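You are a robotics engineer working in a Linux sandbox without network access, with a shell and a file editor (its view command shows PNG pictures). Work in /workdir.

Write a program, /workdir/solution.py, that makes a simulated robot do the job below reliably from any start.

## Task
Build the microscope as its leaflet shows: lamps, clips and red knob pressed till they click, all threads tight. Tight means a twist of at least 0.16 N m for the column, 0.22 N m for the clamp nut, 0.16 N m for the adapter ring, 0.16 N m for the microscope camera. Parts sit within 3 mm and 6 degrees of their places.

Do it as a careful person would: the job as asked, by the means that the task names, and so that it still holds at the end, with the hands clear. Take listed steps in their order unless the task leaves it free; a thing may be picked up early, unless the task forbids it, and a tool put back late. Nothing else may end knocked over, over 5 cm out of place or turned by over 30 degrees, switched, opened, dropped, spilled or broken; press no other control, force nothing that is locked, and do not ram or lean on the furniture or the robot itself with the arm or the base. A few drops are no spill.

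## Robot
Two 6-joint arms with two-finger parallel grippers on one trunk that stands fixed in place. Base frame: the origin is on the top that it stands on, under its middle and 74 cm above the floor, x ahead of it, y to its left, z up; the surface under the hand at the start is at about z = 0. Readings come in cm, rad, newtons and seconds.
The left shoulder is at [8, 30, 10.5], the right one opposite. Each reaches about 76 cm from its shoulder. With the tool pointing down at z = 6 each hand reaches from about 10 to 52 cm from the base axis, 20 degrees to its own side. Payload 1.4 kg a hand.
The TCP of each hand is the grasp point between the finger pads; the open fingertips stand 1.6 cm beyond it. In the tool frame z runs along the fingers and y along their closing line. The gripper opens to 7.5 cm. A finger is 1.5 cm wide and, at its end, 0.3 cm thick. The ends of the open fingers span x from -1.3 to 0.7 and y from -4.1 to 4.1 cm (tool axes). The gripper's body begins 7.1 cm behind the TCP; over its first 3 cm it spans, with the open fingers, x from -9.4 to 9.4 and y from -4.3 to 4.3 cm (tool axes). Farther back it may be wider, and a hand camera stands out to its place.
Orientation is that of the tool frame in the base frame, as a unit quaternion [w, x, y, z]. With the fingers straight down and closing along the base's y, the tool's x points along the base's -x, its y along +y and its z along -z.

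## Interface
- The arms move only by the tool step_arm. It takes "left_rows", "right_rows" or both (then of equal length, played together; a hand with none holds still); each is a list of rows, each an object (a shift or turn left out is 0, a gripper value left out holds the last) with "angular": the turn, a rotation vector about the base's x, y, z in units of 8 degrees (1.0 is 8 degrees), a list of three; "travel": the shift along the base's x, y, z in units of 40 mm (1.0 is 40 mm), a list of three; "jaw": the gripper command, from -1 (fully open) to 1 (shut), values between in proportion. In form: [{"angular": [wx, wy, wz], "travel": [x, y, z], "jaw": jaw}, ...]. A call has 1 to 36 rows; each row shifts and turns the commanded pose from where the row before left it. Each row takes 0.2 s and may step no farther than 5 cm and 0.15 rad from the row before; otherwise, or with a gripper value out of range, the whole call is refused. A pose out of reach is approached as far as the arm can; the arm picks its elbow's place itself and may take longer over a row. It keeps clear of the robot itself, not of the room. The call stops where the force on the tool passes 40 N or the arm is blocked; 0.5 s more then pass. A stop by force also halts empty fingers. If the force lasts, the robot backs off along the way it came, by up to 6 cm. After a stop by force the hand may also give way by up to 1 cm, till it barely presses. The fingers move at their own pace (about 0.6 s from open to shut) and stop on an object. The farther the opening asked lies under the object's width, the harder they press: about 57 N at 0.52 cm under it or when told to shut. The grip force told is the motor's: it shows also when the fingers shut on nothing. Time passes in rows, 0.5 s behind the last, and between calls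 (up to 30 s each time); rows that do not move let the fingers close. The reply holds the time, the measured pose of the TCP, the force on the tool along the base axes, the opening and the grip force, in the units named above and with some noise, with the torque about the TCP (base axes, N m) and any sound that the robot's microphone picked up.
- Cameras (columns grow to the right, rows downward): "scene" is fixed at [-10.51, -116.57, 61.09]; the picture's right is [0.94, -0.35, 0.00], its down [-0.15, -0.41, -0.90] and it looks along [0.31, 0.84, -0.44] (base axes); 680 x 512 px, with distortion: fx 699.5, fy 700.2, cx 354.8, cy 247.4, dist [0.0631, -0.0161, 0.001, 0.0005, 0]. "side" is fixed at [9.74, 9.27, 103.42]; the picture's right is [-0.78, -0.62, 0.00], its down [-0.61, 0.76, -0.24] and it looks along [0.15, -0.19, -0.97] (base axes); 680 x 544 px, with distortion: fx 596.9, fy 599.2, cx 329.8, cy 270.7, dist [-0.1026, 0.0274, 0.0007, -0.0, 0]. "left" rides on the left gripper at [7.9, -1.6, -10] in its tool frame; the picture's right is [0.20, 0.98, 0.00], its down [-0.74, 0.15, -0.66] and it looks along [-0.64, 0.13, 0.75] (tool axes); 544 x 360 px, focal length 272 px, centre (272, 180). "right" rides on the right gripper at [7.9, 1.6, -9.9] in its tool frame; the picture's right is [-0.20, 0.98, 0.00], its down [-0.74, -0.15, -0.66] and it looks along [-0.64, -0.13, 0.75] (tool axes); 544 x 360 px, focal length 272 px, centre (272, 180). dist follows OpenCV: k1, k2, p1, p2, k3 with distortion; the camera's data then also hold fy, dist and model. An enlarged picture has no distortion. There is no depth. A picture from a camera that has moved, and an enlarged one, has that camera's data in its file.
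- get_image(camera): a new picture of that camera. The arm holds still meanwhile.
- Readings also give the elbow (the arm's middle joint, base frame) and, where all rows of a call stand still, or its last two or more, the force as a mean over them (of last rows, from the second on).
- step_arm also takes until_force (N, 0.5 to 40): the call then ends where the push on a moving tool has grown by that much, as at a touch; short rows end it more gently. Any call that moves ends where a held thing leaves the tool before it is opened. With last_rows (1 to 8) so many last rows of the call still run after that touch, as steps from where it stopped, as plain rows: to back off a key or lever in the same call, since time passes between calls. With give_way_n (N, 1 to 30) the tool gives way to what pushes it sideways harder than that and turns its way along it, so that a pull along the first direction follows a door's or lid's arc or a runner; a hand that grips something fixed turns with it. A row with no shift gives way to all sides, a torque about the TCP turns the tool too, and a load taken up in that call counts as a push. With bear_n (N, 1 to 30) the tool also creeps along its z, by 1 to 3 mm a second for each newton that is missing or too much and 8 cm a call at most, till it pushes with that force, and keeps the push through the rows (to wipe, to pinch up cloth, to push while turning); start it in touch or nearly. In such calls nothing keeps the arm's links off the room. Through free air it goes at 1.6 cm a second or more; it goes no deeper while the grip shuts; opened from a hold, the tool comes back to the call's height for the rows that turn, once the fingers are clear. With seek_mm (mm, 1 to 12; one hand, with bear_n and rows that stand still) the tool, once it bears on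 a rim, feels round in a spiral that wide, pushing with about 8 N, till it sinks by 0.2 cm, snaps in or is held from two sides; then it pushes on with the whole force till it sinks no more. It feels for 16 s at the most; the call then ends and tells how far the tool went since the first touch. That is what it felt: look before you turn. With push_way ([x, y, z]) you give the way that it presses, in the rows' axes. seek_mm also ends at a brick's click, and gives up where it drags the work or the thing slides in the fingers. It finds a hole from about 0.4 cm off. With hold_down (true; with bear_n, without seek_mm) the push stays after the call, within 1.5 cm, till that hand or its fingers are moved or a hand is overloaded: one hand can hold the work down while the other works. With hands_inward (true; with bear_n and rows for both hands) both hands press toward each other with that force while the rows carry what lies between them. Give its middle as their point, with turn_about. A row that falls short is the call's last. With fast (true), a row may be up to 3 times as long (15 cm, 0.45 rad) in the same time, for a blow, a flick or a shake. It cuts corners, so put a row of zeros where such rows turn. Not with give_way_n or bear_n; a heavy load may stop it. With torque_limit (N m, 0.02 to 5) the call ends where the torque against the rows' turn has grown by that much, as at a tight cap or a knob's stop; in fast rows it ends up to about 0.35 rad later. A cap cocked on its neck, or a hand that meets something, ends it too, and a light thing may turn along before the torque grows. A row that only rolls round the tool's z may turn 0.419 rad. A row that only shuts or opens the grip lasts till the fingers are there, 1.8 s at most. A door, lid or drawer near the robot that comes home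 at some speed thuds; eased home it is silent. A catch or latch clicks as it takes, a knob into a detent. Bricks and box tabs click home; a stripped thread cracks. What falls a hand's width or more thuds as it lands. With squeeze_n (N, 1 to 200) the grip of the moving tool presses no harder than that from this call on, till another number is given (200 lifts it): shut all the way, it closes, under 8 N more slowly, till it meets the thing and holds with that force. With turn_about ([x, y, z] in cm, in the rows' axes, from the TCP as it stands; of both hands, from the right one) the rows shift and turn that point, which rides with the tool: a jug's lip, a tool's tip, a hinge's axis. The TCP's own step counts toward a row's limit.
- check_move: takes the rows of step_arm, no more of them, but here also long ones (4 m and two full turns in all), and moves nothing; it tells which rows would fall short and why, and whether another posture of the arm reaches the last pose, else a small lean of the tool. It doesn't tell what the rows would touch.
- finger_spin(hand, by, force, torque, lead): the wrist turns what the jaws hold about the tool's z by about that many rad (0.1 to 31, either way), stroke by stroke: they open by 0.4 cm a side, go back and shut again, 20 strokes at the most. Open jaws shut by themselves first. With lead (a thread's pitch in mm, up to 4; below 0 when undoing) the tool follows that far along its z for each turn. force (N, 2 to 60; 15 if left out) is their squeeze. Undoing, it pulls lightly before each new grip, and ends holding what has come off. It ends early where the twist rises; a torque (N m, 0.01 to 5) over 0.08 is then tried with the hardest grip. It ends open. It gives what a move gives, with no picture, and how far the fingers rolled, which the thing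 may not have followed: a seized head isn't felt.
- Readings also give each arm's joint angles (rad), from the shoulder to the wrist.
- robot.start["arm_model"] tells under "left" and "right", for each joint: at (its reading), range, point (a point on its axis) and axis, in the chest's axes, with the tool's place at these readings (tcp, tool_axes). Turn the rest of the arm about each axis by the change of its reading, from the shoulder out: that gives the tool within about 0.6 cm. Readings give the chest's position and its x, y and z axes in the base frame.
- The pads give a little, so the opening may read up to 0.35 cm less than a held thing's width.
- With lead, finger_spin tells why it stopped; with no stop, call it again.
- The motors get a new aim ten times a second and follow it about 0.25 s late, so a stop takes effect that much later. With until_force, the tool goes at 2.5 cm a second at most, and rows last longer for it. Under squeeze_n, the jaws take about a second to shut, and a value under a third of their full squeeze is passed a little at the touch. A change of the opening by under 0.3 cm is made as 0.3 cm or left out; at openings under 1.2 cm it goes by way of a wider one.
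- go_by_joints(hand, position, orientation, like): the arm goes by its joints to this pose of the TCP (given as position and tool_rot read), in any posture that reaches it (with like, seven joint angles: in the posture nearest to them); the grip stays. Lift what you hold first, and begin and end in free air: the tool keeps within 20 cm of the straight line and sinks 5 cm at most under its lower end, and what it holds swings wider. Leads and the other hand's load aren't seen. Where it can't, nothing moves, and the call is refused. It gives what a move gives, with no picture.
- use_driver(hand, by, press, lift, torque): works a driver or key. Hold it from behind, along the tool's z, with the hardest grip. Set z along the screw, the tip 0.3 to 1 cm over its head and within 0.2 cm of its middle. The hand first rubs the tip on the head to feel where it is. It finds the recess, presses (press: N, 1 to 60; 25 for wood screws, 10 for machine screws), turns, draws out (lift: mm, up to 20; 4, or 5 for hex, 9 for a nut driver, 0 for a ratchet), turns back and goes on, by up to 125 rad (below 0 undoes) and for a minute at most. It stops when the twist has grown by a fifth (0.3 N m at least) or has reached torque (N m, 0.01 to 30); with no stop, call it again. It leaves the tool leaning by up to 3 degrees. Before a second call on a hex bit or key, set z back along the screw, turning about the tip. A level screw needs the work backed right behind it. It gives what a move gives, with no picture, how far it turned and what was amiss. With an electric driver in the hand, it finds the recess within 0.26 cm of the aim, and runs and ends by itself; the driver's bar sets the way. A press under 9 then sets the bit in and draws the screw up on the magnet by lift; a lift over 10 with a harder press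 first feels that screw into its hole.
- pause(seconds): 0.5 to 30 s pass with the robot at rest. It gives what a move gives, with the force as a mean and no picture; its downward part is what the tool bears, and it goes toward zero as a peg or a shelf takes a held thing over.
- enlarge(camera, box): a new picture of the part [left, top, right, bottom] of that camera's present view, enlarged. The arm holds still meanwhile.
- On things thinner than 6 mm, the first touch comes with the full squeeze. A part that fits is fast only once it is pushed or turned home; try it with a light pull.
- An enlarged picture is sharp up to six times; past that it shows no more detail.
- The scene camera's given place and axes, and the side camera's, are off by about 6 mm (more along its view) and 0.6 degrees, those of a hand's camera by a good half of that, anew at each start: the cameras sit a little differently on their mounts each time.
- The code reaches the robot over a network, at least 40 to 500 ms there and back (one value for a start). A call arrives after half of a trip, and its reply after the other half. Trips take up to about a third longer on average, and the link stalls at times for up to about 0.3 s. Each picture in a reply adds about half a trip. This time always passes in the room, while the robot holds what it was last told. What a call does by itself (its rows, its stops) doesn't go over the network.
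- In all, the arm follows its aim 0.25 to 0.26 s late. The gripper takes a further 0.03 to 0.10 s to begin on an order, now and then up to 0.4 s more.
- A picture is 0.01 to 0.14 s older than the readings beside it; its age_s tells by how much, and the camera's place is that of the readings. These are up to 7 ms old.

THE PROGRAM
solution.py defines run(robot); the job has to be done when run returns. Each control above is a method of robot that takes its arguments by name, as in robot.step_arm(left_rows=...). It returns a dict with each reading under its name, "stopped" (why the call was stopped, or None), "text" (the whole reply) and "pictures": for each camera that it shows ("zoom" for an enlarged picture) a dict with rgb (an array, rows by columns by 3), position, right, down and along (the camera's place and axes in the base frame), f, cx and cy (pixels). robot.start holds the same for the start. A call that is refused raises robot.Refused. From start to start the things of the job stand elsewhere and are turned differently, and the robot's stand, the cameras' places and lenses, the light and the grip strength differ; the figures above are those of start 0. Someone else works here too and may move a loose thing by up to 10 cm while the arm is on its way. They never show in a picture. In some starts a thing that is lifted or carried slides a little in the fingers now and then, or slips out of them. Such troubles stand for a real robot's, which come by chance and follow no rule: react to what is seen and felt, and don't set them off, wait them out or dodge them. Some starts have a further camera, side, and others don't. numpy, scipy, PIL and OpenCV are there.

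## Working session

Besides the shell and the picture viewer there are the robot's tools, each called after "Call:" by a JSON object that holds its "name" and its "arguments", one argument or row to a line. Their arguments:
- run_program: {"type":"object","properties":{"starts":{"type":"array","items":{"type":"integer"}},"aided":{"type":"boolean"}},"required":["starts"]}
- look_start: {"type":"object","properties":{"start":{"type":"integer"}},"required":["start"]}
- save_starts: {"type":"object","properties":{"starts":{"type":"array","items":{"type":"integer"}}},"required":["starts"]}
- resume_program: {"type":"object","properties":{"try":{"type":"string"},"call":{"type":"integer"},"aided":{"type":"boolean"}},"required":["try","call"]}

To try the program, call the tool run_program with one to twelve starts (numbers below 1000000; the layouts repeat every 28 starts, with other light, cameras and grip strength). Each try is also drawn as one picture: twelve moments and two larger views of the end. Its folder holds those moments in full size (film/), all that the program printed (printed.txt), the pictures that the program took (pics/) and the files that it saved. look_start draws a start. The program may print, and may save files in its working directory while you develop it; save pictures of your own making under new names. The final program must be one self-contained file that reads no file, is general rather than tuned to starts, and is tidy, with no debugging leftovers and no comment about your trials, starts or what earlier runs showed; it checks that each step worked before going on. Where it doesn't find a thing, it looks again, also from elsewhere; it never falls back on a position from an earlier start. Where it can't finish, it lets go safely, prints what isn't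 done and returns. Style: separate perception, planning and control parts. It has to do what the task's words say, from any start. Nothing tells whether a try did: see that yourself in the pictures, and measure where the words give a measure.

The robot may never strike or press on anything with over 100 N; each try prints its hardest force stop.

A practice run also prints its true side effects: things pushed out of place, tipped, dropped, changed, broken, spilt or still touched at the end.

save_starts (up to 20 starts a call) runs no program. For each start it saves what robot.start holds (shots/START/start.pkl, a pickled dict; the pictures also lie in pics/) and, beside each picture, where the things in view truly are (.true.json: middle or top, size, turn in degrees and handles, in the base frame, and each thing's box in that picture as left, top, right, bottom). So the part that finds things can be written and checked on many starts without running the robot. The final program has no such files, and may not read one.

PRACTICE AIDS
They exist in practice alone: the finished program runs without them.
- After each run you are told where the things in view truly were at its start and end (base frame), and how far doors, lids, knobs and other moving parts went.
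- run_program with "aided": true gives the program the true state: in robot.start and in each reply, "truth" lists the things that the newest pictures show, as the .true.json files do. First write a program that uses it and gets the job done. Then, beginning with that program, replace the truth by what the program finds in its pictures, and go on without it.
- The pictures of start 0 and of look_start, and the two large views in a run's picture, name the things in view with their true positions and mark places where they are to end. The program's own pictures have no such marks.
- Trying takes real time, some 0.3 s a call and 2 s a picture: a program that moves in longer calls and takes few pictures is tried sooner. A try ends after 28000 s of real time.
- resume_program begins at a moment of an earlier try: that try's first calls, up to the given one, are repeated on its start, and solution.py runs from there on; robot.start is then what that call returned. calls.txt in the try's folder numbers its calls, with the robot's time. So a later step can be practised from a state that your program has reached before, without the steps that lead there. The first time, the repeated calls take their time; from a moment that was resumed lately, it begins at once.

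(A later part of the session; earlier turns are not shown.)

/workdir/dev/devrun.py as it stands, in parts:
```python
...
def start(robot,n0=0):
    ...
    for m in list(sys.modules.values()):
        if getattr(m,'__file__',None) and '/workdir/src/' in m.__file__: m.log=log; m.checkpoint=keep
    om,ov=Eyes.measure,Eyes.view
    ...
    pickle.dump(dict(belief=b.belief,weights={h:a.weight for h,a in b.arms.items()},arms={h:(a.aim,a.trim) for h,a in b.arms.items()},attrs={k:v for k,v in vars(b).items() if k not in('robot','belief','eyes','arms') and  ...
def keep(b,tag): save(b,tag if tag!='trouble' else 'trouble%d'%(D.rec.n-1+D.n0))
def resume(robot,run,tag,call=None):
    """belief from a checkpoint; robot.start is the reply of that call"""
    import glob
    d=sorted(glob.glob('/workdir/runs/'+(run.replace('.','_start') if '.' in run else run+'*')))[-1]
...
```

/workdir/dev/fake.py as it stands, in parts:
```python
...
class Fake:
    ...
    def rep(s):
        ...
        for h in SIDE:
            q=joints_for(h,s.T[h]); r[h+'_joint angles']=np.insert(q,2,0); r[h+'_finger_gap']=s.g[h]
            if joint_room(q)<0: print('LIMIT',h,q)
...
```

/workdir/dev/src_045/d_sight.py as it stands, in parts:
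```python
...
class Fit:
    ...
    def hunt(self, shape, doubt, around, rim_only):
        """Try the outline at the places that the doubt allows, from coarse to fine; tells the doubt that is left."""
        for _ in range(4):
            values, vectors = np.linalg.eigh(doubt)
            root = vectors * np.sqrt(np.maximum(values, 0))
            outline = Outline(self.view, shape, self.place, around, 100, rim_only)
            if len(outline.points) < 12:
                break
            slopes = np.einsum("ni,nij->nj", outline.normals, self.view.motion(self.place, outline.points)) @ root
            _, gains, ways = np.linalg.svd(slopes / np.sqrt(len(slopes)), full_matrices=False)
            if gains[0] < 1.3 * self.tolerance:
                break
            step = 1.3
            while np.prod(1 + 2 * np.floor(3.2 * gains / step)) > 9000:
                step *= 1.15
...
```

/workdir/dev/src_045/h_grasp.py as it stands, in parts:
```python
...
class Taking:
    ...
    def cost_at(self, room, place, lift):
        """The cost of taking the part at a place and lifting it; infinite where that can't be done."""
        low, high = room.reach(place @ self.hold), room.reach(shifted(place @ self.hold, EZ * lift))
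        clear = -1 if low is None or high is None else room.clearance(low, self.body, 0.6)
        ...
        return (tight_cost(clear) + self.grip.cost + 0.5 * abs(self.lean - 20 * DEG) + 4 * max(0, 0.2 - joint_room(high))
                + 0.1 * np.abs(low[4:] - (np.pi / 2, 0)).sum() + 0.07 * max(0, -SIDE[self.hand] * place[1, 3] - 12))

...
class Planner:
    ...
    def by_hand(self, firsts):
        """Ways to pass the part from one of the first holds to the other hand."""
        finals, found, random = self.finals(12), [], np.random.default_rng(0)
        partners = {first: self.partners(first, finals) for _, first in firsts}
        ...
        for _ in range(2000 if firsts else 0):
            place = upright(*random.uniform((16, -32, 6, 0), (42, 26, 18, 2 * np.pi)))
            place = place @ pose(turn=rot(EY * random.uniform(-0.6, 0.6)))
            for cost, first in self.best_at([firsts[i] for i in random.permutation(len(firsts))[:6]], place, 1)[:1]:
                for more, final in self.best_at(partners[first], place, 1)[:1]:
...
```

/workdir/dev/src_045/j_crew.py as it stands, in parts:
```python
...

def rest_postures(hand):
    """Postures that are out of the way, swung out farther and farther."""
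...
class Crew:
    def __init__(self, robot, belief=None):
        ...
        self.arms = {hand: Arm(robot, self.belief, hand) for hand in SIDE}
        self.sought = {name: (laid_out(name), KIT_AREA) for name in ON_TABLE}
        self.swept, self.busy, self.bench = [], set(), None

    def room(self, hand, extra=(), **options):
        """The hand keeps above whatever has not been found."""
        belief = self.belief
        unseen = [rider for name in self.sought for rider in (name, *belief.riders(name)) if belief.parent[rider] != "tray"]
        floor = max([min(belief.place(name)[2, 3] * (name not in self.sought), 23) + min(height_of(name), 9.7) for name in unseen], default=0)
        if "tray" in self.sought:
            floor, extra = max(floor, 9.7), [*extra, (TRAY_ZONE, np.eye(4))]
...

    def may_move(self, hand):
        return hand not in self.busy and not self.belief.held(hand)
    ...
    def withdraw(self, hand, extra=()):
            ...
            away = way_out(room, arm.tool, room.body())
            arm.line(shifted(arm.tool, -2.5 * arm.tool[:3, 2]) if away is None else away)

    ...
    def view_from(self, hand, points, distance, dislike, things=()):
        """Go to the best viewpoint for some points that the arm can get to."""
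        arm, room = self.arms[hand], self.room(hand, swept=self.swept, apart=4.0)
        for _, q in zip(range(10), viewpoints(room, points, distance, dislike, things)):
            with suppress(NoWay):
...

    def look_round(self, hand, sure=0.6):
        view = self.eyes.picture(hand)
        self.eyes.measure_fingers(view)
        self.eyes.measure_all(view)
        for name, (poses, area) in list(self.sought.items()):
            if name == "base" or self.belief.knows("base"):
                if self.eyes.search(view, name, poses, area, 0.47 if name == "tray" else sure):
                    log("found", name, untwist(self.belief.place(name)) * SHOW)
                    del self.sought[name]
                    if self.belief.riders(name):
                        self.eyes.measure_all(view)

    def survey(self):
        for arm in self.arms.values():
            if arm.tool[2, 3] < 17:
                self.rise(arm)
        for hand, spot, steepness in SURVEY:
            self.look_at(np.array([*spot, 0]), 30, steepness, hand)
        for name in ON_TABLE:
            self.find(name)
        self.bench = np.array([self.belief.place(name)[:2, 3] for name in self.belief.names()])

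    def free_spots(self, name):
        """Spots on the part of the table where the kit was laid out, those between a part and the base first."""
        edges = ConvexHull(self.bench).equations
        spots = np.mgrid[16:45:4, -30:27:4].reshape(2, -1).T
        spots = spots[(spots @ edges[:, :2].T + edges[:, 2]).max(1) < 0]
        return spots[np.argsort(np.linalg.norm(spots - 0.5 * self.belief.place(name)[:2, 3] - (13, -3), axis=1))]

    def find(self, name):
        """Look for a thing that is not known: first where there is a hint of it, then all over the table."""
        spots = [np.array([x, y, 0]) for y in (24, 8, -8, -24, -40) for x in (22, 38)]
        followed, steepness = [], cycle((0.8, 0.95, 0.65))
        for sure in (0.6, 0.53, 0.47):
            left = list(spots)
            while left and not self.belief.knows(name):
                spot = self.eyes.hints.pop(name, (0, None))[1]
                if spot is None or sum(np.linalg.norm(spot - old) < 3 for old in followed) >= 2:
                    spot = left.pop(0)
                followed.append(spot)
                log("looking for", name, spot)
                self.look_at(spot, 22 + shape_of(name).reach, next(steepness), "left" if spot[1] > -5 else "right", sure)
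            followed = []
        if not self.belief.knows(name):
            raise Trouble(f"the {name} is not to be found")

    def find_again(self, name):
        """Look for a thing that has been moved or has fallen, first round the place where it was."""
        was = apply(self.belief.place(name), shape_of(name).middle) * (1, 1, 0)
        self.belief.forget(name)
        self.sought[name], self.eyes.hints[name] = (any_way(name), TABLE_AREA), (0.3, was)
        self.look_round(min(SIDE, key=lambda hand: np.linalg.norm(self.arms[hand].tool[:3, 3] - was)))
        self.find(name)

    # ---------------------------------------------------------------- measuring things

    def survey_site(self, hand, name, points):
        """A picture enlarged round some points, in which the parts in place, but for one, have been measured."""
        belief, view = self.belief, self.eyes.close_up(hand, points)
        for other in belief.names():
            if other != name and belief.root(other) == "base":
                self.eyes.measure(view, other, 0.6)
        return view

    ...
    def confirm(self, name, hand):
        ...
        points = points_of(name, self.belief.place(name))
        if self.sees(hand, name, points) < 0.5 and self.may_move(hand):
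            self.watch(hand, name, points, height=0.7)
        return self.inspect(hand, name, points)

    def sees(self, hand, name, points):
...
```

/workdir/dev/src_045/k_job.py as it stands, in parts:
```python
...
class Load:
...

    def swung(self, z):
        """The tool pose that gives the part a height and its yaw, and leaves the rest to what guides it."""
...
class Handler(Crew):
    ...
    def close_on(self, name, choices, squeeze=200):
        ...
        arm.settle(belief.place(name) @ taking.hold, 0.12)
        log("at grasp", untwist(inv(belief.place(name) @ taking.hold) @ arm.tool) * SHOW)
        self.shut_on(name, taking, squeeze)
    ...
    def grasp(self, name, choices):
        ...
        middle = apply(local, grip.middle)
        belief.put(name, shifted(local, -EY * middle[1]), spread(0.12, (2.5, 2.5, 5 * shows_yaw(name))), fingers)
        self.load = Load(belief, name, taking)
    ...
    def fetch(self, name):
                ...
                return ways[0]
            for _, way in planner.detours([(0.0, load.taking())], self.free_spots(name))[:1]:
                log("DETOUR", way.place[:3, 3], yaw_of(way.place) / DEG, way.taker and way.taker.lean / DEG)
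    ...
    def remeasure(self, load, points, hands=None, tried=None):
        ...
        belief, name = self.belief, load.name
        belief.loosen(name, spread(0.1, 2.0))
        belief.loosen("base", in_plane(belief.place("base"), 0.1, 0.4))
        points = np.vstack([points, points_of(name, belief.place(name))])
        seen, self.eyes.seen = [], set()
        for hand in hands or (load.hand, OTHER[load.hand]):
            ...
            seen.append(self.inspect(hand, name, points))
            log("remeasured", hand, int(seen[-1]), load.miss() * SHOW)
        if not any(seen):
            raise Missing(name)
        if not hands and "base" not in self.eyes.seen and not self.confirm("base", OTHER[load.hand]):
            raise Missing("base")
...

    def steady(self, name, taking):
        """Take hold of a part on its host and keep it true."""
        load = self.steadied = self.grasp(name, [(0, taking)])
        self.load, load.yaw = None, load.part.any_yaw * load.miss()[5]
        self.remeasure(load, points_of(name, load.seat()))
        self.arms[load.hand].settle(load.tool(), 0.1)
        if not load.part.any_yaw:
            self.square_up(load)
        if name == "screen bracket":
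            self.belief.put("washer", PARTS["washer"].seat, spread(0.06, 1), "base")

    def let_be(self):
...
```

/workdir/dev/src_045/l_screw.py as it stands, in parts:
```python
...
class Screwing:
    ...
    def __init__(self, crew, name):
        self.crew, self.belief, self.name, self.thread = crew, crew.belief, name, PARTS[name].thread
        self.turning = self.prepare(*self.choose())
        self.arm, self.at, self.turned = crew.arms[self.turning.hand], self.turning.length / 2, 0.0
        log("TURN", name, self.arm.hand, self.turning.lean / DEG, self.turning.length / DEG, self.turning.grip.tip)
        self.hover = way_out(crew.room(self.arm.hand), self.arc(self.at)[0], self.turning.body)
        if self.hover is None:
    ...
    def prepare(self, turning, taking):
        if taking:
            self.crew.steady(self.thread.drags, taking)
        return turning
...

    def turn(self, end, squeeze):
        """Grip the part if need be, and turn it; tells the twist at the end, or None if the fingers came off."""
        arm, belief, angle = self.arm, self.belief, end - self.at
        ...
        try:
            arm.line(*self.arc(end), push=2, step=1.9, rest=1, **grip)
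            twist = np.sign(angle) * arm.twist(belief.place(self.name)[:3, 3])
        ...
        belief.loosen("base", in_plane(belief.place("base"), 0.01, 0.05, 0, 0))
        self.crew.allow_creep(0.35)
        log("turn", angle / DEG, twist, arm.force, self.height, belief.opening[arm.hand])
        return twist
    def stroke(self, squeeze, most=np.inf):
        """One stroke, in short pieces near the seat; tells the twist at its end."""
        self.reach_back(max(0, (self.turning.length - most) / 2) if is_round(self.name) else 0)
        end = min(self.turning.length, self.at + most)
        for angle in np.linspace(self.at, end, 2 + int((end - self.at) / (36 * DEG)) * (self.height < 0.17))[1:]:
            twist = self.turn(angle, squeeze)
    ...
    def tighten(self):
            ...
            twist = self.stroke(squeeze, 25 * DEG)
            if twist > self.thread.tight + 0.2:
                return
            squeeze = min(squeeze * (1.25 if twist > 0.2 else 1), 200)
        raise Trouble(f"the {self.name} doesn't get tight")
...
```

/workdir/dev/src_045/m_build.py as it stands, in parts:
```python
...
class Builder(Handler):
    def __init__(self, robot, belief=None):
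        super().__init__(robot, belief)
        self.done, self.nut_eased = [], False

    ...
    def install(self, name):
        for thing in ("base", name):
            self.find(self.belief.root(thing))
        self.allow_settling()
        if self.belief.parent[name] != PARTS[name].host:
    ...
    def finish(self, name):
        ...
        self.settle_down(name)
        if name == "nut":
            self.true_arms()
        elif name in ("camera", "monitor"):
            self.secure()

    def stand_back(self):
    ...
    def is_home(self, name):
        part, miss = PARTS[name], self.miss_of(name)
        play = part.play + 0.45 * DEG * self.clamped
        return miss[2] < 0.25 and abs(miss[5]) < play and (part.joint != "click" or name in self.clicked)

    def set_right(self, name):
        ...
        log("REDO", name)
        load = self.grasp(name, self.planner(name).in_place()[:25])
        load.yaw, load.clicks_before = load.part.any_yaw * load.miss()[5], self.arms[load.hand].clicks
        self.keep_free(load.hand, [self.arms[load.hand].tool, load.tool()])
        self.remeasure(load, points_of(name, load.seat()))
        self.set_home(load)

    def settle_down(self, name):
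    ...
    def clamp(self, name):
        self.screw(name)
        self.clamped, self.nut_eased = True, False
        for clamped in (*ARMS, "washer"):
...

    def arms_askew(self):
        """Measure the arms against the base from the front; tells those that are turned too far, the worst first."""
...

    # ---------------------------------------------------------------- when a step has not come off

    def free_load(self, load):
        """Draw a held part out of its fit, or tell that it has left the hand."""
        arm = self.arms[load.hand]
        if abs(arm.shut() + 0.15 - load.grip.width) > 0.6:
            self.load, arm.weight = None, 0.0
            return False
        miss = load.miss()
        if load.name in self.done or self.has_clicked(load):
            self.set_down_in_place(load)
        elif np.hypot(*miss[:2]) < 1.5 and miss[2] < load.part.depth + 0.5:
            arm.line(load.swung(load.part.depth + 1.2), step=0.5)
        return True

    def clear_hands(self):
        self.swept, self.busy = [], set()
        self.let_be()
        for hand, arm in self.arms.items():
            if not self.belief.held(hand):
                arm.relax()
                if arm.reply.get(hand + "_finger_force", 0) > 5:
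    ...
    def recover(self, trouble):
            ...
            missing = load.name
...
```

```bash
cd /workdir && cat > e3.py <<'EOF'
import sys; sys.path.insert(0,'dev')
from sub import sub
sub('h','''self.without = {hand: Room(belief, hand, [name], other_arm=False) for hand in SIDE}''','''self.without = {hand: Room(belief, hand, [name, *belief.riders(name)], other_arm=False) for hand in SIDE}''')
EOF
python e3.py; cat > t37.py <<'EOF'
from t21 import *
def tidy(b):
    for k in ARMS: b.local[k]=PARTS[k].seat
def pairs(b,n1,n2,H):
    out=[]
    A=[(c,t,joints_for(t.hand,b.place(n1)@t.hold)) for c,t in H[n1] if t.grip.spare]; C=[(c,t,joints_for(t.hand,b.place(n2)@t.hold)) for c,t in H[n2]]
    for c1,t1,q1 in some_of(A,30):
        for c2,t2,q2 in some_of([x for x in C if x[1].hand!=t1.hand],20):
            d=arms_apart(b,{t1.hand:q1,t2.hand:q2},{t1.hand:t1.grip.opening,t2.hand:t2.grip.opening})
            if d>3: out.append((c1+c2,t1,t2,d))
    out.sort(key=lambda x:x[0]); return out
for upto in sys.argv[1:2]:
  for n in range(0,28,3):
    b=built(n,upto); c=seat_of(b,'nut'); s='%d col %.0f,%.0f yaw %.0f'%(n,c[0,3],c[1,3],yaw_of(c)/DEG); t0=time.time()
    H={k:Planner(b,k).in_place() for k in ARMS}; s+=' '+str([(sum(t.grip.spare for _,t in H[k]),len(H[k])) for k in ARMS])
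    for n1,n2 in (('lamp bracket','focus arm'),('focus arm','lamp bracket'),('screen bracket','focus arm')):
        o=pairs(b,n1,n2,H); s+=' | %s/%s %d'%(n1[:3],n2[:3],len(o))
        if o: c,t1,t2,d=o[0]; s+=' %s%.0f:%.0f %s%.0f:%.0f%s d%.1f'%(t1.hand[0],t1.lean/DEG,t1.heading/DEG,t2.hand[0],t2.lean/DEG,t2.heading/DEG,'R' if t2.grip.spare else 'S',d)
    print(s,'%.0fs'%(time.time()-t0),flush=True)
EOF
(python t37.py nut > o1.txt &  python t37.py monitor > o2.txt; wait); cat o1.txt o2.txt
```

```text
0 col 45,-6 yaw -84 [(57, 57), (120, 120), (59, 104)] | lam/foc 0 | foc/lam 0 | scr/foc 259 r21:180 l56:60R d3.2 12s
3 col 41,-6 yaw -83 [(58, 58), (137, 137), (58, 115)] | lam/foc 0 | foc/lam 0 | scr/foc 212 r49:180 l28:60R d4.1 6s
6 col 42,-7 yaw -96 [(57, 57), (134, 134), (96, 141)] | lam/foc 0 | foc/lam 0 | scr/foc 399 r21:180 l56:60R d3.2 6s
9 col 36,-6 yaw -94 [(54, 54), (135, 135), (96, 167)] | lam/foc 0 | foc/lam 0 | scr/foc 320 r63:180 l21:60R d5.0 7s
12 col 43,-6 yaw -92 [(60, 60), (141, 141), (83, 132)] | lam/foc 0 | foc/lam 0 | scr/foc 341 r28:180 l49:60R d3.1 6s
15 col 39,-10 yaw -90 [(55, 55), (136, 136), (55, 111)] | lam/foc 0 | foc/lam 0 | scr/foc 215 r49:180 l28:60R d4.1 6s
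18 col 41,-7 yaw -87 [(58, 58), (131, 131), (64, 117)] | lam/foc 0 | foc/lam 0 | scr/foc 266 r21:180 l56:60R d3.2 6s
21 col 37,-6 yaw -89 [(57, 57), (139, 139), (83, 151)] | lam/foc 0 | foc/lam 0 | scr/foc 296 r-28:0 l21:60R d3.6 7s
24 col 36,-7 yaw -95 [(56, 56), (134, 134), (92, 159)] | lam/foc 0 | foc/lam 0 | scr/foc 373 r70:180 l21:60R d5.0 6s
27 col 40,-8 yaw -98 [(56, 56), (137, 137), (101, 155)] | lam/foc 0 | foc/lam 0 | scr/foc 327 r21:180 l56:60R d3.2 6s
0 col 45,-6 yaw -84 [(48, 48), (35, 35), (0, 29)] | lam/foc 0 | foc/lam 0 | scr/foc 0 11s
3 col 41,-6 yaw -83 [(46, 46), (42, 42), (0, 38)] | lam/foc 0 | foc/lam 0 | scr/foc 0 5s
6 col 42,-7 yaw -96 [(46, 46), (42, 42), (6, 30)] | lam/foc 0 | foc/lam 0 | scr/foc 114 r-63:0 l84:60R d5.0 5s
9 col 36,-6 yaw -94 [(41, 41), (41, 41), (6, 52)] | lam/foc 0 | foc/lam 0 | scr/foc 108 r-56:0 l84:60R d5.0 6s
12 col 43,-6 yaw -92 [(47, 47), (44, 44), (3, 31)] | lam/foc 0 | foc/lam 0 | scr/foc 60 r-56:0 l84:60R d5.0 5s
15 col 39,-10 yaw -90 [(43, 43), (41, 41), (0, 32)] | lam/foc 0 | foc/lam 0 | scr/foc 0 5s
18 col 41,-7 yaw -87 [(48, 48), (36, 36), (0, 33)] | lam/foc 0 | foc/lam 0 | scr/foc 0 5s
21 col 37,-6 yaw -89 [(44, 44), (41, 41), (2, 45)] | lam/foc 0 | foc/lam 0 | scr/foc 36 r-56:0 l84:60R d5.0 5s
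24 col 36,-7 yaw -95 [(43, 43), (41, 41), (4, 45)] | lam/foc 0 | foc/lam 0 | scr/foc 72 r-56:0 l84:60R d5.0 6s
27 col 40,-8 yaw -98 [(44, 44), (40, 40), (7, 36)] | lam/foc 0 | foc/lam 0 | scr/foc 140 r70:180 l84:60R d5.0 6s
```

```bash
cd /workdir && cat > e4.py <<'EOF'
import sys; sys.path.insert(0,'dev')
from sub import sub
# ---- belief
sub('e','''def spread(shift, turn):
    """Covariance of a twist from standard deviations (cm, degrees), each one number or three."""
    return np.diag(np.r_[np.broadcast_to(shift, 3), np.broadcast_to(turn, 3) * DEG] ** 2)''',
'''def spread(shift, turn, about=(0, 0, 0)):
    """Covariance of a twist about a point, from standard deviations (cm, degrees), each one number or three."""
    root = carry(pose(about)) * np.r_[np.broadcast_to(shift, 3), np.broadcast_to(turn, 3) * DEG]
    return root @ root.T''')
# ---- eyes
sub('f','''        self.robot, self.belief, self.hints, self.seen = robot, belief, {}, set()''',
'''        self.robot, self.belief, self.hints, self.seen, self.missed = robot, belief, {}, set(), set()''')
sub('f','''            self.seen.add(self.belief.root(name))
        return fit''','''        if fit.sound or fit.count > 100:
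            (self.seen if fit.sound else self.missed).add(self.belief.root(name))
        return fit''')
# ---- shared random numbers
sub('g','JOINT_MARGIN = 0.05\n','JOINT_MARGIN = 0.05\nRANDOM = np.random.default_rng(0)\n')
sub('g','        self.random = np.random.default_rng(0)\n','')
s=open('src/g_plan.py').read().replace('self.random.','RANDOM.'); open('src/g_plan.py','w').write(s)
sub('h','finals, found, random = self.finals(12), [], np.random.default_rng(0)','finals, found = self.finals(12), []')
sub('h','*random.uniform((16','*RANDOM.uniform((16'); sub('h','EY * random.uniform','EY * RANDOM.uniform'); sub('h','in random.permutation','in RANDOM.permutation')
sub('h','0.07 * max(0, -SIDE[self.hand] * place[1, 3] - 12))','0.07 * max(0, -SIDE[self.hand] * tool[1, 3] - 12))')
sub('h','''        low, high = room.reach(place @ self.hold), room.reach(shifted(place @ self.hold, EZ * lift))''',
'''        tool = place @ self.hold
        low, high = room.reach(tool), room.reach(shifted(tool, EZ * lift))''')
# ---- crew
sub('j','''def rest_postures(hand):''','''class Quest:
    """What is known of a thing that is sought: its possible poses and area, and shapes to keep clear of meanwhile."""

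    def __init__(self, poses, area, ghosts=()):
        self.poses, self.area, self.ghosts = poses, area, ghosts


def rest_postures(hand):''')
sub('j','''        self.sought = {name: (laid_out(name), KIT_AREA) for name in ON_TABLE}
''','''        self.sought = {name: Quest(laid_out(name), KIT_AREA) for name in ON_TABLE}
        self.sought["tray"].ghosts = [(TRAY_ZONE, np.eye(4))]
''')
s=open('src/j_crew.py').read(); a=s.index('    def room(self'); b=s.index('    def may_move')
s=s[:a]+'''    def room(self, hand, extra=(), **options):
        """As long as something is sought, the hand keeps above the tallest part."""
        ghosts = [ghost for quest in self.sought.values() for ghost in quest.ghosts]
        return Room(self.belief, hand, extra=[*extra, *ghosts], level=9.7 if self.sought else 0, **options)

'''+s[b:]
open('src/j_crew.py','w').write(s)
sub('g','level=-np.inf):','level=0.0):')
sub('g','- self.level if self.level > 0 else 99.0','- self.level if self.level else 99.0')
sub('j','''            arm.line(shifted(arm.tool, -2.5 * arm.tool[:3, 2]) if away is None else away)''',
'''            with suppress(Trouble):
                arm.line(shifted(arm.tool, -2.5 * arm.tool[:3, 2]) if away is None else away)''')
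sub('j','''        """Go to the best viewpoint for some points that the arm can get to."""
        arm, room = self.arms[hand], self.room(hand, swept=self.swept, apart=4.0)
        for _, q in zip(range(10), viewpoints(room, points, distance, dislike, things)):''',
'''        """Take a free hand to the best viewpoint for some points that it can get to."""
        arm, room = self.arms[hand], self.room(hand, swept=self.swept, apart=4.0)
        for _, q in zip(range(10 * self.may_move(hand)), viewpoints(room, points, distance, dislike, things)):''')
s=open('src/j_crew.py').read(); a=s.index('    def look_round(self'); b=s.index('    def free_spots')
s=s[:a]+'''    def look_round(self, hand, sure=0.6):
        """Look for all that is sought; a smaller thing in the very place of a find was a piece of that one."""
        belief, view = self.belief, self.eyes.picture(hand)
        self.eyes.measure_fingers(view)
        self.eyes.measure_all(view)
        for name, quest in list(self.sought.items()):
            if name == "base" or belief.knows("base"):
                if self.eyes.search(view, name, quest.poses, quest.area, 0.47 if name == "tray" else sure):
                    log("found", name, untwist(belief.place(name)) * SHOW)
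                    del self.sought[name]
                    for other in belief.clashing(shape_of(name), belief.place(name)):
                        if other != name and other in PARTS and belief.parent[other] is None:
                            log("mistaken", other)
                            belief.forget(other)
                            self.sought[other] = Quest((laid_out if self.bench is None else any_way)(other), quest.area)
                    if belief.riders(name):
                        self.eyes.measure_all(view)

    def survey(self):
        for arm in self.arms.values():
            if arm.tool[2, 3] < 17:
                self.rise(arm)
        for hand, spot, steepness in SURVEY:
            self.look_at(np.array([*spot, 0]), 30, steepness, hand)
        self.find_all()
        self.bench = np.array([self.belief.place(name)[:2, 3] for name in self.belief.names()])

'''+s[b:]
a=s.index('    def find(self, name)'); b=s.index('    # ---------------------------------------------------------------- measuring')
s=s[:a]+'''    def find(self, name):
        """Look for a thing that is not known: first where there is a hint of it, then all over the table."""
        spots = [np.array([x, y, 0]) for y in (24, 8, -8, -24, -40) for x in (22, 38)]
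        steepness = cycle((0.8, 0.95, 0.65))
        for sure in (0.6, 0.53, 0.47):
            left, followed = list(spots), []
            while left and name in self.sought:
                spot = self.eyes.hints.pop(name, (0, None))[1]
                if spot is None or sum(np.linalg.norm(spot - old) < 3 for old in followed) >= 2:
                    spot = left.pop(0)
                followed.append(spot)
                log("looking for", name, spot)
                hands = sorted(SIDE, key=lambda hand: (not self.may_move(hand), -SIDE[hand] * (spot[1] + 5)))
                self.look_at(spot, 22 + shape_of(name).reach, next(steepness), hands[0], sure)
        if name in self.sought:
            raise Trouble(f"the {name} is not to be found")

    def find_all(self):
        for _ in range(2 * len(self.sought)):
            if self.sought:
                self.find(next(iter(self.sought)))

    def find_again(self, name):
        """Look for a thing that has been moved or has fallen, first round the place where it was."""
        belief = self.belief
        was = apply(belief.place(name), shape_of(name).middle) * (1, 1, 0)
        tall = [name, *belief.riders(name)] if belief.parent[name] or belief.riders(name) else []
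        self.sought[name] = Quest(any_way(name), TABLE_AREA, [(shape_of(thing), belief.place(thing)) for thing in tall])
        self.eyes.hints[name] = 0.3, was
        belief.forget(name)
        self.look_round(min(SIDE, key=lambda hand: np.linalg.norm(self.arms[hand].tool[:3, 3] - was)))
        self.find_all()

'''+s[b:]
s=s.replace('''        if self.sees(hand, name, points) < 0.5 and self.may_move(hand):
            self.watch(hand, name, points, height=0.7)
        return self.inspect(hand, name, points)
''','''        if self.sees(hand, name, points) < 0.5:
            self.watch(hand, name, points, height=0.7)
        return self.inspect(hand, name, points)

    def relocate(self, name):
        """Whether a thing is about where it should be, as seen from any of several sides."""
        points, tried = points_of(name, self.belief.place(name)), []
        for hand in 2 * sorted(SIDE, key=lambda hand: -SIDE[hand] * points[0, 1]):
            self.watch(hand, name, points, tried, 0.65)
            if self.inspect(hand, name, points):
                return True
        return False
''')
open('src/j_crew.py','w').write(s)
# ---- handler
sub('k','''    def swung(self, z):''','''    def pin(self):
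        """An arm that is held by its far end may turn in the fingers, but its sleeve stays on the column."""
        self.belief.loosen(self.name, spread(0.02, 0.5, self.grip.middle))
        self.belief.fuse(self.name, self.part.host, self.part.seat @ upright(0, 0, 0, self.yaw + self.miss()[5]),
                         np.diag([400.0, 400, 100, 0, 0, 0]))

    def swung(self, z):''')
sub('k','''        belief.put(name, shifted(local, -EY * middle[1]), spread(0.12, (2.5, 2.5, 5 * shows_yaw(name))), fingers)''',
'''        doubt = spread(0.12, (2.5, 2.5, 5 * shows_yaw(name)), grip.middle)
        belief.put(name, shifted(local, -EY * middle[1]), doubt, fingers)''')
sub('k','''            for _, way in planner.detours([(0.0, load.taking())], self.free_spots(name))[:1]:''',
'''            spots = self.free_spots(name)
            for _, way in (planner.detours([(0.0, load.taking())], spots) or planner.detours([(0.0, load.planned)], spots)
                           or planner.resting_places(load.planned, spots))[:1]:''')
sub('k','belief.loosen(name, spread(0.1, 2.0))','belief.loosen(name, spread(0.1, 2.0, load.grip.middle))')
sub('k','seen, self.eyes.seen = [], set()','seen, self.eyes.seen, self.eyes.missed = [], set(), set()')
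sub('k','''        if not hands and "base" not in self.eyes.seen and not self.confirm("base", OTHER[load.hand]):''',
'''        if not hands and "base" in self.eyes.missed - self.eyes.seen and not self.confirm("base", OTHER[load.hand]):''')
sub('k','''        for _ in range(4):
            self.check(load)
            log("squaring", load.miss() * SHOW)
            if abs(load.miss()[5]) < 0.5 * load.part.play:
                break
            arm.relax()
            arm.settle(load.swung(height), 0.15, 4, 0.3 * load.part.play)
''','''        for _ in range(4):
            if self.clamped and load.name in ARMS:
                load.pin()
            self.check(load)
            askew = abs(load.miss()[5])
            log("squaring", load.miss() * SHOW)
            if askew < 0.5 * load.part.play:
                break
            arm.relax()
            arm.settle(load.swung(height), 0.15, 4, 0.3 * load.part.play)
            self.allow_creep(askew / DEG * (load.name in ARMS))
''')
sub('k','''    def steady(self, name, taking):
        """Take hold of a part on its host and keep it true."""
        load = self.steadied = self.grasp(name, [(0, taking)])
        self.load, load.yaw = None, load.part.any_yaw * load.miss()[5]
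        self.remeasure(load, points_of(name, load.seat()))
        self.arms[load.hand].settle(load.tool(), 0.1)
        if not load.part.any_yaw:
            self.square_up(load)
        if name == "screen bracket":
            self.belief.put("washer", PARTS["washer"].seat, spread(0.06, 1), "base")
''','''    def holds_in_place(self, name):
        """Holds on a seated part by a free hand, well away from the other one if that can't make room."""
        place = self.belief.place(name)
        for cost, taking in self.planner(name).in_place()[:80]:
            hand, other = taking.hand, OTHER[taking.hand]
            if self.may_move(hand) and (self.may_move(other) or arms_apart(
                    self.belief, {hand: joints_for(hand, place @ taking.hold), other: None}) > 3):
                yield cost, taking

    def take_in_place(self, name, choices, yaw=0.0):
        """Take hold of a part on its host, on which it is to have some yaw."""
        load = self.grasp(name, choices)
        load.yaw = load.miss()[5] if load.part.any_yaw else yaw
        load.clicks_before = self.arms[load.hand].clicks
        self.keep_free(load.hand, [self.arms[load.hand].tool, load.tool()])
        self.remeasure(load, points_of(name, load.seat()))
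        return load

    def steady(self, choices):
        """Take hold of the screen bracket, and keep it level and true."""
        load = self.take_in_place("screen bracket", choices)
        self.load, self.steadied, self.swept = None, load, []
        if not self.clamped:
            self.arms[load.hand].settle(load.tool(), 0.1)
        self.square_up(load)
        self.belief.put("washer", PARTS["washer"].seat, spread(0.06, 1), "base")
''')
# ---- threads
sub('l','self.crew.steady(self.thread.drags, taking)','self.crew.steady([(0, taking)])')
sub('l','''        self.turning = self.prepare(*self.choose())
''','''        self.on_lens, self.twists = "lens" in self.belief.lineage(name), []
        self.turning = self.prepare(*self.choose())
''')
sub('l','''    def turn(self, end, squeeze):
        """Grip the part if need be, and turn it; tells the twist at the end, or None if the fingers came off."""''',
'''    def steered(self, tools):
        """Strokes on the lens tend to swing the focus arm round the column: lean against that on the way."""
        if not self.on_lens or self.crew.busy:
            return tools
        swing = np.clip(1.5 * ARM_LENGTH * self.crew.miss_of("focus arm")[5], -0.8, 0.8)
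        aside = swing * self.belief.place("focus arm")[:3, 0]
        return [shifted(tool, -aside * min(1, (len(tools) - 1 - i) / 2)) for i, tool in enumerate(tools)]

    def turn(self, end, squeeze):
        """Grip the part if need be, and turn it; tells the twist at the end, or None if the fingers came off."""''')
sub('l','arm.line(*self.arc(end), push=2, step=1.9, rest=1, **grip)','arm.line(*self.steered(self.arc(end)), push=2, step=1.9, rest=1, **grip)')
sub('l','''        self.crew.allow_creep(0.35)
        log("turn", angle / DEG, twist, arm.force, self.height, belief.opening[arm.hand])''',
'''        self.crew.allow_creep(0.8 if self.on_lens else 0.35)
        self.twists.append(twist or 0.0)
        log("turn", angle / DEG, twist, arm.force, self.crew.miss_of("focus arm")[5] / DEG if self.on_lens else 0.0, self.height, belief.opening[arm.hand])''')
sub('l','''        """One stroke, in short pieces near the seat; tells the twist at its end."""''','''        """One stroke, in short pieces where it may meet a firm seat; tells the twist at its end."""''')
sub('l','''        end = min(self.turning.length, self.at + most)
        for angle in np.linspace(self.at, end, 2 + int((end - self.at) / (36 * DEG)) * (self.height < 0.17))[1:]:''',
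'''        end, wary = min(self.turning.length, self.at + most), self.height < 0.17 and not self.on_lens
        for angle in np.linspace(self.at, end, 2 + int((end - self.at) / (36 * DEG)) * wary)[1:]:''')
sub('l','''            if twist > self.thread.tight + 0.2:
                return
            squeeze = min(''','''            friction = np.clip(np.median(self.twists[:5]), 0.03, 0.15)
            if max(twist - 0.2, np.mean(self.twists[-4:]) - friction - 0.06) > self.thread.tight:
                return
            squeeze = min(''')
# ---- builder
sub('m','self.done, self.nut_eased = [], False','self.done, self.eased = [], 0.0')
sub('m','''        for thing in ("base", name):
            self.find(self.belief.root(thing))
''','''        self.find_all()
''')
sub('m','''        if name == "nut":
            self.true_arms()
        elif name in ("camera", "monitor"):
            self.secure()
''','''        if name in ("camera", "monitor"):
            self.secure((1.1 if name == "camera" else 1.45) * DEG)
''')
sub('m','''        play = part.play + 0.45 * DEG * self.clamped
        return miss[2] < 0.25 and abs(miss[5]) < play and (part.joint != "click" or name in self.clicked)''',
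'''        return miss[2] < 0.25 and abs(miss[5]) < 3 * DEG and (part.joint != "click" or name in self.clicked)''')
sub('m','''        load = self.grasp(name, self.planner(name).in_place()[:25])
        load.yaw, load.clicks_before = load.part.any_yaw * load.miss()[5], self.arms[load.hand].clicks
        self.keep_free(load.hand, [self.arms[load.hand].tool, load.tool()])
        self.remeasure(load, points_of(name, load.seat()))
        self.set_home(load)
''','''        self.set_home(self.take_in_place(name, self.holds_in_place(name)))
''')
sub('m','self.clamped, self.nut_eased = True, False','self.clamped, self.eased = True, 0.0')
s=open('src/m_build.py').read(); a=s.index('    def arms_askew'); b=s.index('    # ---------------------------------------------------------------- when a step')
s=s[:a]+'''    def measure_arms(self):
        """Measure against the base how those of the arms are turned that are not held."""
        belief, arms = self.belief, [name for name in ARMS if self.belief.parent[name] == "base"]
        self.allow_creep(2.0)
        points = np.vstack([points_of(name, belief.place(name))[::3] for name in ("base", "column", *arms)])
        for asides in ((0.45, 1.4), (1.4, 0.45)):
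            for hand, aside in zip(SIDE, asides):
                front = belief.place("base")[:3, :3] @ unit((-aside * SIDE[hand], -1, 0.9))
                self.view_from(hand, points, 28, lambda way: 5 * np.linalg.norm(way - front), belief.arm_things(OTHER[hand]))
                self.survey_site(hand, None, points)
            doubts = {name: np.sqrt(belief.doubt(name, "base")[5, 5]) for name in arms}
            log("ARMS", np.array([self.miss_of(name)[5] for name in arms]) / DEG, np.array([*doubts.values()]) / DEG)
            if max(doubts.values()) < 0.33 * DEG:
                break
        if max(doubts.values()) > DEG:
            raise Missing(max(doubts, key=doubts.get))
        return {name: self.miss_of(name)[5] for name in arms}

    def swing(self, name, yaw=0.0):
        """Turn a clamped arm to a yaw."""
        log("SWING", name, yaw / DEG)
        load = self.take_in_place(name, self.holds_in_place(name), yaw)
        for held in (load, self.steadied, load) if self.steadied else (load,):
            self.square_up(held)
        self.set_down_in_place(load)

    def true_arms(self, within):
        """The arms creep round the column when they are worked on.  Under the nut they turn as one, unless one is held."""
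        for attempt in range(5):
            yaws = self.measure_arms()
            low, high = min(yaws.values()), max(yaws.values())
            if max(-low, high) < within + 0.1 * attempt * DEG:
                return
            self.eased += max(0, -yaws["screen bracket"])
            anchors = [(cost, t) for cost, t in self.holds_in_place("screen bracket") if t.grip.spare and t.hand == "right"]
            if high - low < 1.2 * within or not anchors:
                self.swing("focus arm", yaws["focus arm"] - (low + high) / 2)
                continue
            self.steady(anchors)
            for name in ("focus arm", "lamp bracket"):
                if abs(self.measure_arms()[name]) > 0.7 * within:
                    self.swing(name)
            self.let_be()
        raise Trouble("the arms don't stay true")

    def secure(self, within):
        """Turning the arms back may ease the nut, and tightening the nut drags the arms along."""
        self.true_arms(within)
        if self.eased > 8 * DEG:
            self.clamp("nut")
            self.true_arms(within)

'''+s[b:]
open('src/m_build.py','w').write(s)
sub('m','''            root = belief.root(missing)
            hand = min(SIDE, key=lambda hand: np.linalg.norm(self.arms[hand].tool[:3, 3] - belief.place(root)[:3, 3]))
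            self.find_again(missing if root == missing or self.confirm(root, hand) else root)
''','''            for name in reversed(belief.lineage(missing)):
                if name in PARTS and belief.parent[name] is None or not self.relocate(name):
                    return self.find_again(name)
        elif isinstance(trouble, NoWay):
            for hand in filter(self.may_move, SIDE):
                with suppress(NoWay):
                    self.park(hand)
''')
sub('m','''            except Trouble as trouble:
                log("TROUBLE", trouble)''','''            except (Trouble, np.linalg.LinAlgError) as trouble:
                log("TROUBLE", trouble)''')
sub('m','''    except Trouble as trouble:
        builder.give_up(trouble)''','''    except (Trouble, np.linalg.LinAlgError) as trouble:
        builder.give_up(trouble)''')
EOF
python e4.py && python -c "
import sys; sys.path.insert(0,'src'); import m_build" && grep -n "nut_eased\|\.floor\|floor=" src/*.py dev/*.py
```

```text
src/d_sight.py:165:            while np.prod(1 + 2 * np.floor(3.2 * gains / step)) > 9000:
src/d_sight.py:167:            counts = np.floor(3.2 * gains / step)
src/g_plan.py:34:        self.bunch = np.unique(np.floor(points / 4), axis=0, return_inverse=True)[1].ravel()
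```

```bash
cd /workdir && cat > e5.py <<'EOF'
import sys; sys.path.insert(0,'dev')
from sub import sub
sub('m','''        self.allow_creep(2.0)
        points = np.vstack([points_of(name, belief.place(name))[::3] for name in ("base", "column", *arms)])''',
'''        for name in arms:
            self.settle_down(name)
        self.allow_creep(2.0)
        points = np.vstack([points_of(name, belief.place(name))[::3] for name in ("base", "column", *arms)])''')
sub('k','''        miss = load.miss()
        rest = self.rest_of(load.name) @ upright(0, 0, part.rest * (part.joint == "thread"), load.yaw + miss[5])
        self.open_up(load, rest, spread((0.1, 0.1, 0.25), (1.5, 1.5, 3 * shows_yaw(load.name))), part.host)
        log("let go", miss * SHOW)
        self.examine(load.name, miss[2])
''','''        miss = load.miss()
        self.open_up(load, *self.landing(load))
        log("let go", miss * SHOW)
        self.examine(load.name, miss[2])

    def landing(self, load):
        """Where a part in its fit comes to rest once it is free, with what doubt, and on what."""
        part = load.part
        rest = self.rest_of(load.name) @ upright(0, 0, part.rest * (part.joint == "thread"), load.yaw + load.miss()[5])
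        return rest, spread((0.1, 0.1, 0.25), (1.5, 1.5, 3 * shows_yaw(load.name))), part.host
''')
s=open('src/m_build.py').read(); a=s.index('    def free_load'); b=s.index('    def clear_hands')
s=s[:a]+'''    def free_load(self, load):
        """Draw a held part out of its fit, or tell that it has left the hand."""
        arm, miss = self.arms[load.hand], load.miss()
        in_fit = np.hypot(*miss[:2]) < 1.0 and miss[2] < load.part.depth + 0.5
        if abs(arm.shut() + 0.15 - load.grip.width) > 0.6:
            if in_fit:
                self.belief.put(load.name, *self.landing(load))
            else:
                self.belief.hang(load.name, None)
            self.load, arm.weight = None, 0.0
            return False
        if load.name in self.done or self.has_clicked(load):
            self.set_down_in_place(load)
        elif in_fit:
            with suppress(Trouble):
                arm.line(load.swung(load.part.depth + 1.2), step=0.5)
        return True

'''+s[b:]
open('src/m_build.py','w').write(s)
sub('m','''            missing = load.name
            belief.hang(missing, None)
''','''            missing = load.name
''')
EOF
python e5.py; cat > dev/smoke.py <<'EOF'
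"""python dev/smoke.py LAYOUT... [-v]: the whole job on a kinematic robot without eyes"""
import sys,time,traceback,resource; sys.path[:0]=['/workdir','/workdir/dev','/workdir/src']
from t3 import world
from fake import Fake
import m_build; from m_build import *
np.set_printoptions(suppress=True,precision=2,linewidth=200)
V='-v' in sys.argv
class Rob(Fake):
    n=0; width={}
    def rep(s):
        r=dict(s.start,time=s.t,stopped=None,pictures={},text='heard: snap')
        for h in SIDE:
            q=joints_for(h,s.T[h]); r[h+'_joint angles']=np.insert(q,2,0); r[h+'_finger_gap']=s.g[h] or s.width.get(h,0)
        s.n+=1; return r
class F: sound=True; count=100; share=1
class Vw:
    def __init__(s,h): s.hand=h
def run(n):
    rob=Rob(n); b=Builder(rob); B=b.belief; W=world(n); out=[]
    def log(*w):
        l=' '.join('%.1f'%x if isinstance(x,float) else str(x) for x in w)
        if V and w[0] not in('remeasured','aligned','lowered','at grasp','in hand','width','let go'): print(rob.n,l,flush=True)
        if w[0] in('TROUBLE','DETOUR'): out.append(l[:60] if w[0]=='TROUBLE' else 'D:'+b.load.name[:6]+('h' if w[-1] else 't'))
    for m in list(sys.modules.values()):
        if '/src/' in (getattr(m,'__file__','') or ''): m.log=log
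    E=b.eyes; E.picture=lambda h:Vw(h); E.close_up=lambda h,*a:Vw(h); E.measure_fingers=lambda v:0; E.measure_all=lambda v:{}
    def measure(v,name,least=0):
        E.seen.add(B.root(name)); B.cov[B.slots[name],B.slots[name]]*=0.01; return F
    E.measure=measure
    def search(v,name,*a):
        if rob.n<8: return False
        B.put(name,W.local[name],spread(.1,1)); return True
    E.search=search
    so=b.shut_on
    def shut_on(name,t,sq): rob.width[t.hand]=t.grip.width-.1; so(name,t,sq)
    b.shut_on=shut_on
    ot=Screwing.__dict__.get('_turn') or Screwing.turn; Screwing._turn=ot
    def turn(s,end,sq):
        rob.width[s.arm.hand]=s.turning.grip.width-.1; Arm.twist=lambda a,p:0.5 if s.height<0 and (not s.on_lens or b.busy) else .03
        r=ot(s,end,sq); B.local[s.name][2,3]=max(B.local[s.name][2,3]-.2,PARTS[s.name].seat[2,3]-.06); return r
    Screwing.turn=turn
    sec=b.secure
    def secure(w):
        for k,y in zip(ARMS,(-6,-9,-9.5) if 'camera' not in b.done else (2,2,2)): B.local[k]=PARTS[k].seat@upright(0,0,0,y*DEG)
        sd=b.swing
        def swing(name,yaw=0):
            sd(name,yaw)
            if 'camera' in b.done:
                for k in ARMS: B.local[k]=PARTS[k].seat
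        b.swing=swing; sec(w); b.swing=sd
    b.secure=secure
    t0=time.process_time()
    try: b.build(); end='OK'
    except Trouble as e: end='FAIL '+str(e)
    except Exception: end='CRASH '+traceback.format_exc()[-900:]
    print(n,end,len(b.done),'calls',rob.n,'cpu %d'%(time.process_time()-t0),'rss %d'%(resource.getrusage(0).ru_maxrss/1e3),out[:12],flush=True)
for n in [int(a) for a in sys.argv[1:] if a.isdigit()]: run(n)
EOF
timeout 500 python dev/smoke.py 0 -v | tail -70
```

```text
280 squaring [-0. -0. -0. -0.  0. -0.]
280 TURN nut left 63.0 90.0 0.5
285 turn 90.0 0.0 [ 0.7 -0.7  0.3] 0.0 0.8 3.5
287 turn 90.0 0.0 [ 0.7 -0.7  0.3] 0.0 0.6 3.5
289 turn 90.0 0.0 [ 0.7 -0.7  0.3] 0.0 0.4 3.5
291 turn 30.0 0.0 [ 0.7 -0.7  0.3] 0.0 0.2 3.5
292 turn 30.0 0.5 [ 0.7 -0.7  0.3] 0.0 -0.0 3.5
294 turn 25.0 0.5 [ 0.7 -0.7  0.3] 0.0 -0.1 3.5
301 TAKE lens left 70.0 36.0 6.8 (0, 0)
312 nudged [-1.23 -0.41  2.88 -1.4   5.04 -0.31] [ 0.7 -0.7  0.3]
314 nudged [-1.27 -0.42 -0.75 -1.4   5.04 -0.31] [ 0.7 -0.7  0.3]
316 nudged [-1.28 -0.43 -2.19 -1.4   5.04 -0.31] [ 0.7 -0.7  0.3]
319 END lens [0. 0. 0. 0. 0. 0.]
322 TAKE adapter right 42.0 84.0 0.2 (0, 0)
333 END adapter [0.   0.   0.25 0.   0.   0.  ]
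333 TURN adapter right 56.0 126.0 0.2
339 turn 126.0 0.0 [ 0.5 -1.1  0. ] 0.0 0.2 3.5
341 turn 126.0 0.0 [ 0.5 -1.1  0. ] 0.0 0.1 3.5
345 TAKE camera right 35.0 90.0 2.8 (0, 0)
356 END camera [0.   0.   0.25 0.   0.   0.  ]
356 RATCHET 0.0 96.0 88.0 324.0
356 TURN camera right 56.0 114.0 2.8
362 turn 48.0 0.0 [ 0.5 -1.1  0. ] 0.0 0.3 4.7
364 turn 90.0 0.0 [ 0.5 -1.1  0. ] 0.0 0.1 4.7
366 turn -24.0 -0.0 [ 0.5 -1.1  0. ] 0.0 -0.1 4.7
368 TAKE lens left 88.0 324.0 6.2 (0, 0)
372 turn 9.6 0.5 [ 0.5 -1.1  0. ] 0.0 -0.1 4.7
375 turn -9.6 -0.5 [ 0.5 -1.1  0. ] 0.0 -0.1 4.7
377 turn 9.6 0.5 [ 0.5 -1.1  0. ] 0.0 -0.1 4.7
384 askew 80.1
385 turn 80.1 0.0 [ 0.5 -1.1  0. ] 0.0 -0.1 4.7
386 askew 0.0
390 ARMS [-6.  -9.  -9.5] [0.02 0.02 0.02]
392 TAKE screen bracket right -7.0 0.0 -1.1 (13.5, 0.88)
396 squaring [ 0.   0.  -0.  -0.   0.  -9.5]
398 squaring [-0. -0.  0.  0.  0. -0.]
399 ARMS [-6. -9.] [0.02 0.02]
399 SWING focus arm 0.0
401 TAKE focus arm left 84.0 60.0 0.8 (0, -10.0)
404 squaring [-0.  0.  0.  0.  0. -9.]
406 squaring [0. 0. 0. 0. 0. 0.]
406 squaring [-0.  0.  0.  0.  0. -0.]
406 squaring [-0.  0.  0.  0.  0.  0.]
410 ARMS [-6.  0.] [0.02 0.02]
410 SWING lamp bracket 0.0
412 TAKE lamp bracket left 70.0 36.0 0.2 (0, -10.0)
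415 squaring [ 0.  0.  0.  0.  0. -6.]
417 squaring [-0.  0. -0.  0.  0. -0.]
417 squaring [ 0.  0.  0.  0.  0. -0.]
417 squaring [-0.  0. -0.  0.  0. -0.]
425 ARMS [-0.  0. -0.] [0.02 0.02 0.02]
427 TAKE screen bracket right 21.0 180.0 -1.1 (13.5, 0.88)
431 squaring [-0.  0. -0.  0. -0. -0.]
431 TURN nut left 70.0 42.0 0.5
436 turn 21.0 0.0 [ 0.7 -0.7  0.3] 0.0 0.0 3.5
437 turn 21.0 0.5 [ 0.7 -0.7  0.3] 0.0 -0.1 3.5
439 turn 25.0 0.5 [ 0.7 -0.7  0.3] 0.0 -0.1 3.5
446 ARMS [-0.  0. -0.] [0.02 0.02 0.02]
447 TAKE monitor right 0.0 0.0 4.5 (4.3, 0)
451 DETOUR [ 22.96 -14.82  10.23] -94.3 84.0
454 TAKE monitor left 84.0 0.0 4.5 (-4.3, 0)
466 squaring [ 0.06  0.05  0.13  0.15 -0.15 -0.06]
469 END monitor [ 0.    0.    0.    0.    0.   -0.06]
471 ARMS [2. 2. 2.] [0.02 0.02 0.02]
471 SWING focus arm 0.0
474 TAKE focus arm right 84.0 120.0 0.8 (0, -10.0)
478 squaring [-0.  0.  0.  0.  0.  2.]
480 squaring [ 0.  0. -0.  0.  0.  0.]
485 ARMS [0. 0. 0.] [0.02 0.02 0.02]
0 OK 19 calls 487 cpu 123 rss 124 ['D:screenh', 'D:nutt', 'D:monitoh']
```

```bash
cd /workdir && cat > e6.py <<'EOF'
import sys; sys.path.insert(0,'dev')
from sub import sub
sub('dev/devrun.py','''def keep(b,tag): save(b,tag if tag!='trouble' else 'trouble%d'%(D.rec.n-1+D.n0))''','''def keep(b,tag):
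    save(b,tag if tag!='trouble' else 'trouble%d'%(D.rec.n-1+D.n0))
    D.bad=getattr(D,'bad',0)+1 if tag=='trouble' else 0
    if D.bad>3 or time.time()-D.t0>getattr(D,'limit',7200): raise RuntimeError('cut off')''')
EOF
python e6.py; cp dev/probe.py solution.py; rm -rf dev/src_046; cp -r src dev/src_046; (timeout 560 python dev/smoke.py 3 9 17 > o1.txt & timeout 560 python dev/smoke.py 6 13 22 > o2.txt; wait); cat o1.txt o2.txt
```

```text
3 OK 19 calls 472 cpu 114 rss 125 ['D:monitot']
9 OK 19 calls 469 cpu 111 rss 131 ['D:monitot']
17 OK 19 calls 471 cpu 109 rss 135 ['D:monitot']
6 OK 19 calls 476 cpu 119 rss 124 ['D:monitot']
13 OK 19 calls 489 cpu 116 rss 132 ['TROUBLE no way to the adapter', 'TROUBLE no way to take the focus arm', 'D:monitot']
22 OK 19 calls 473 cpu 111 rss 134 ['D:monitot']
```

```bash
cd /workdir && cat > e7.py <<'EOF'
import sys; sys.path.insert(0,'dev')
from sub import sub
sub('l','''        self.hover = way_out(crew.room(self.arm.hand), self.arc(self.at)[0], self.turning.body)''',
'''        room = crew.room(self.arm.hand, other_arm=not crew.may_move(OTHER[self.arm.hand]))
        self.hover = way_out(room, self.arc(self.at)[0], self.turning.body)''')
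sub('m','''            anchors = [(cost, t) for cost, t in self.holds_in_place("screen bracket") if t.grip.spare and t.hand == "right"]
            if high - low < 1.2 * within or not anchors:''','''            anchors = anchorings(self.belief, self.planner) if high - low > 1.2 * within else []
            if not anchors:''')
open('src/h_grasp.py','a').write('''

def anchorings(belief, planner):
    """Holds of the right hand on the screen bracket that leave the left one room at the focus arm."""
    def postures(name, hand):
        return [(cost, t, joints_for(hand, belief.place(name) @ t.hold))
                for cost, t in planner(name).in_place() if t.hand == hand and t.grip.spare]

    rings = postures("focus arm", "left")[:3]
    return [(cost, t) for cost, t, q in postures("screen bracket", "right")[:40]
            if any(arms_apart(belief, {"left": ring, "right": q}, dict(left=OPEN, right=t.grip.width)) > 3.5 for _, _, ring in rings)]
''')
EOF
python e7.py; (timeout 560 python dev/smoke.py 13 > o1.txt & timeout 560 python dev/smoke.py 15 > o2.txt; wait); cat o1.txt o2.txt; rm -rf dev/src_046; cp -r src dev/src_046
```

```text
13 OK 19 calls 468 cpu 115 rss 125 ['D:monitot']
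15 OK 19 calls 467 cpu 120 rss 124 ['D:monitoh']
```

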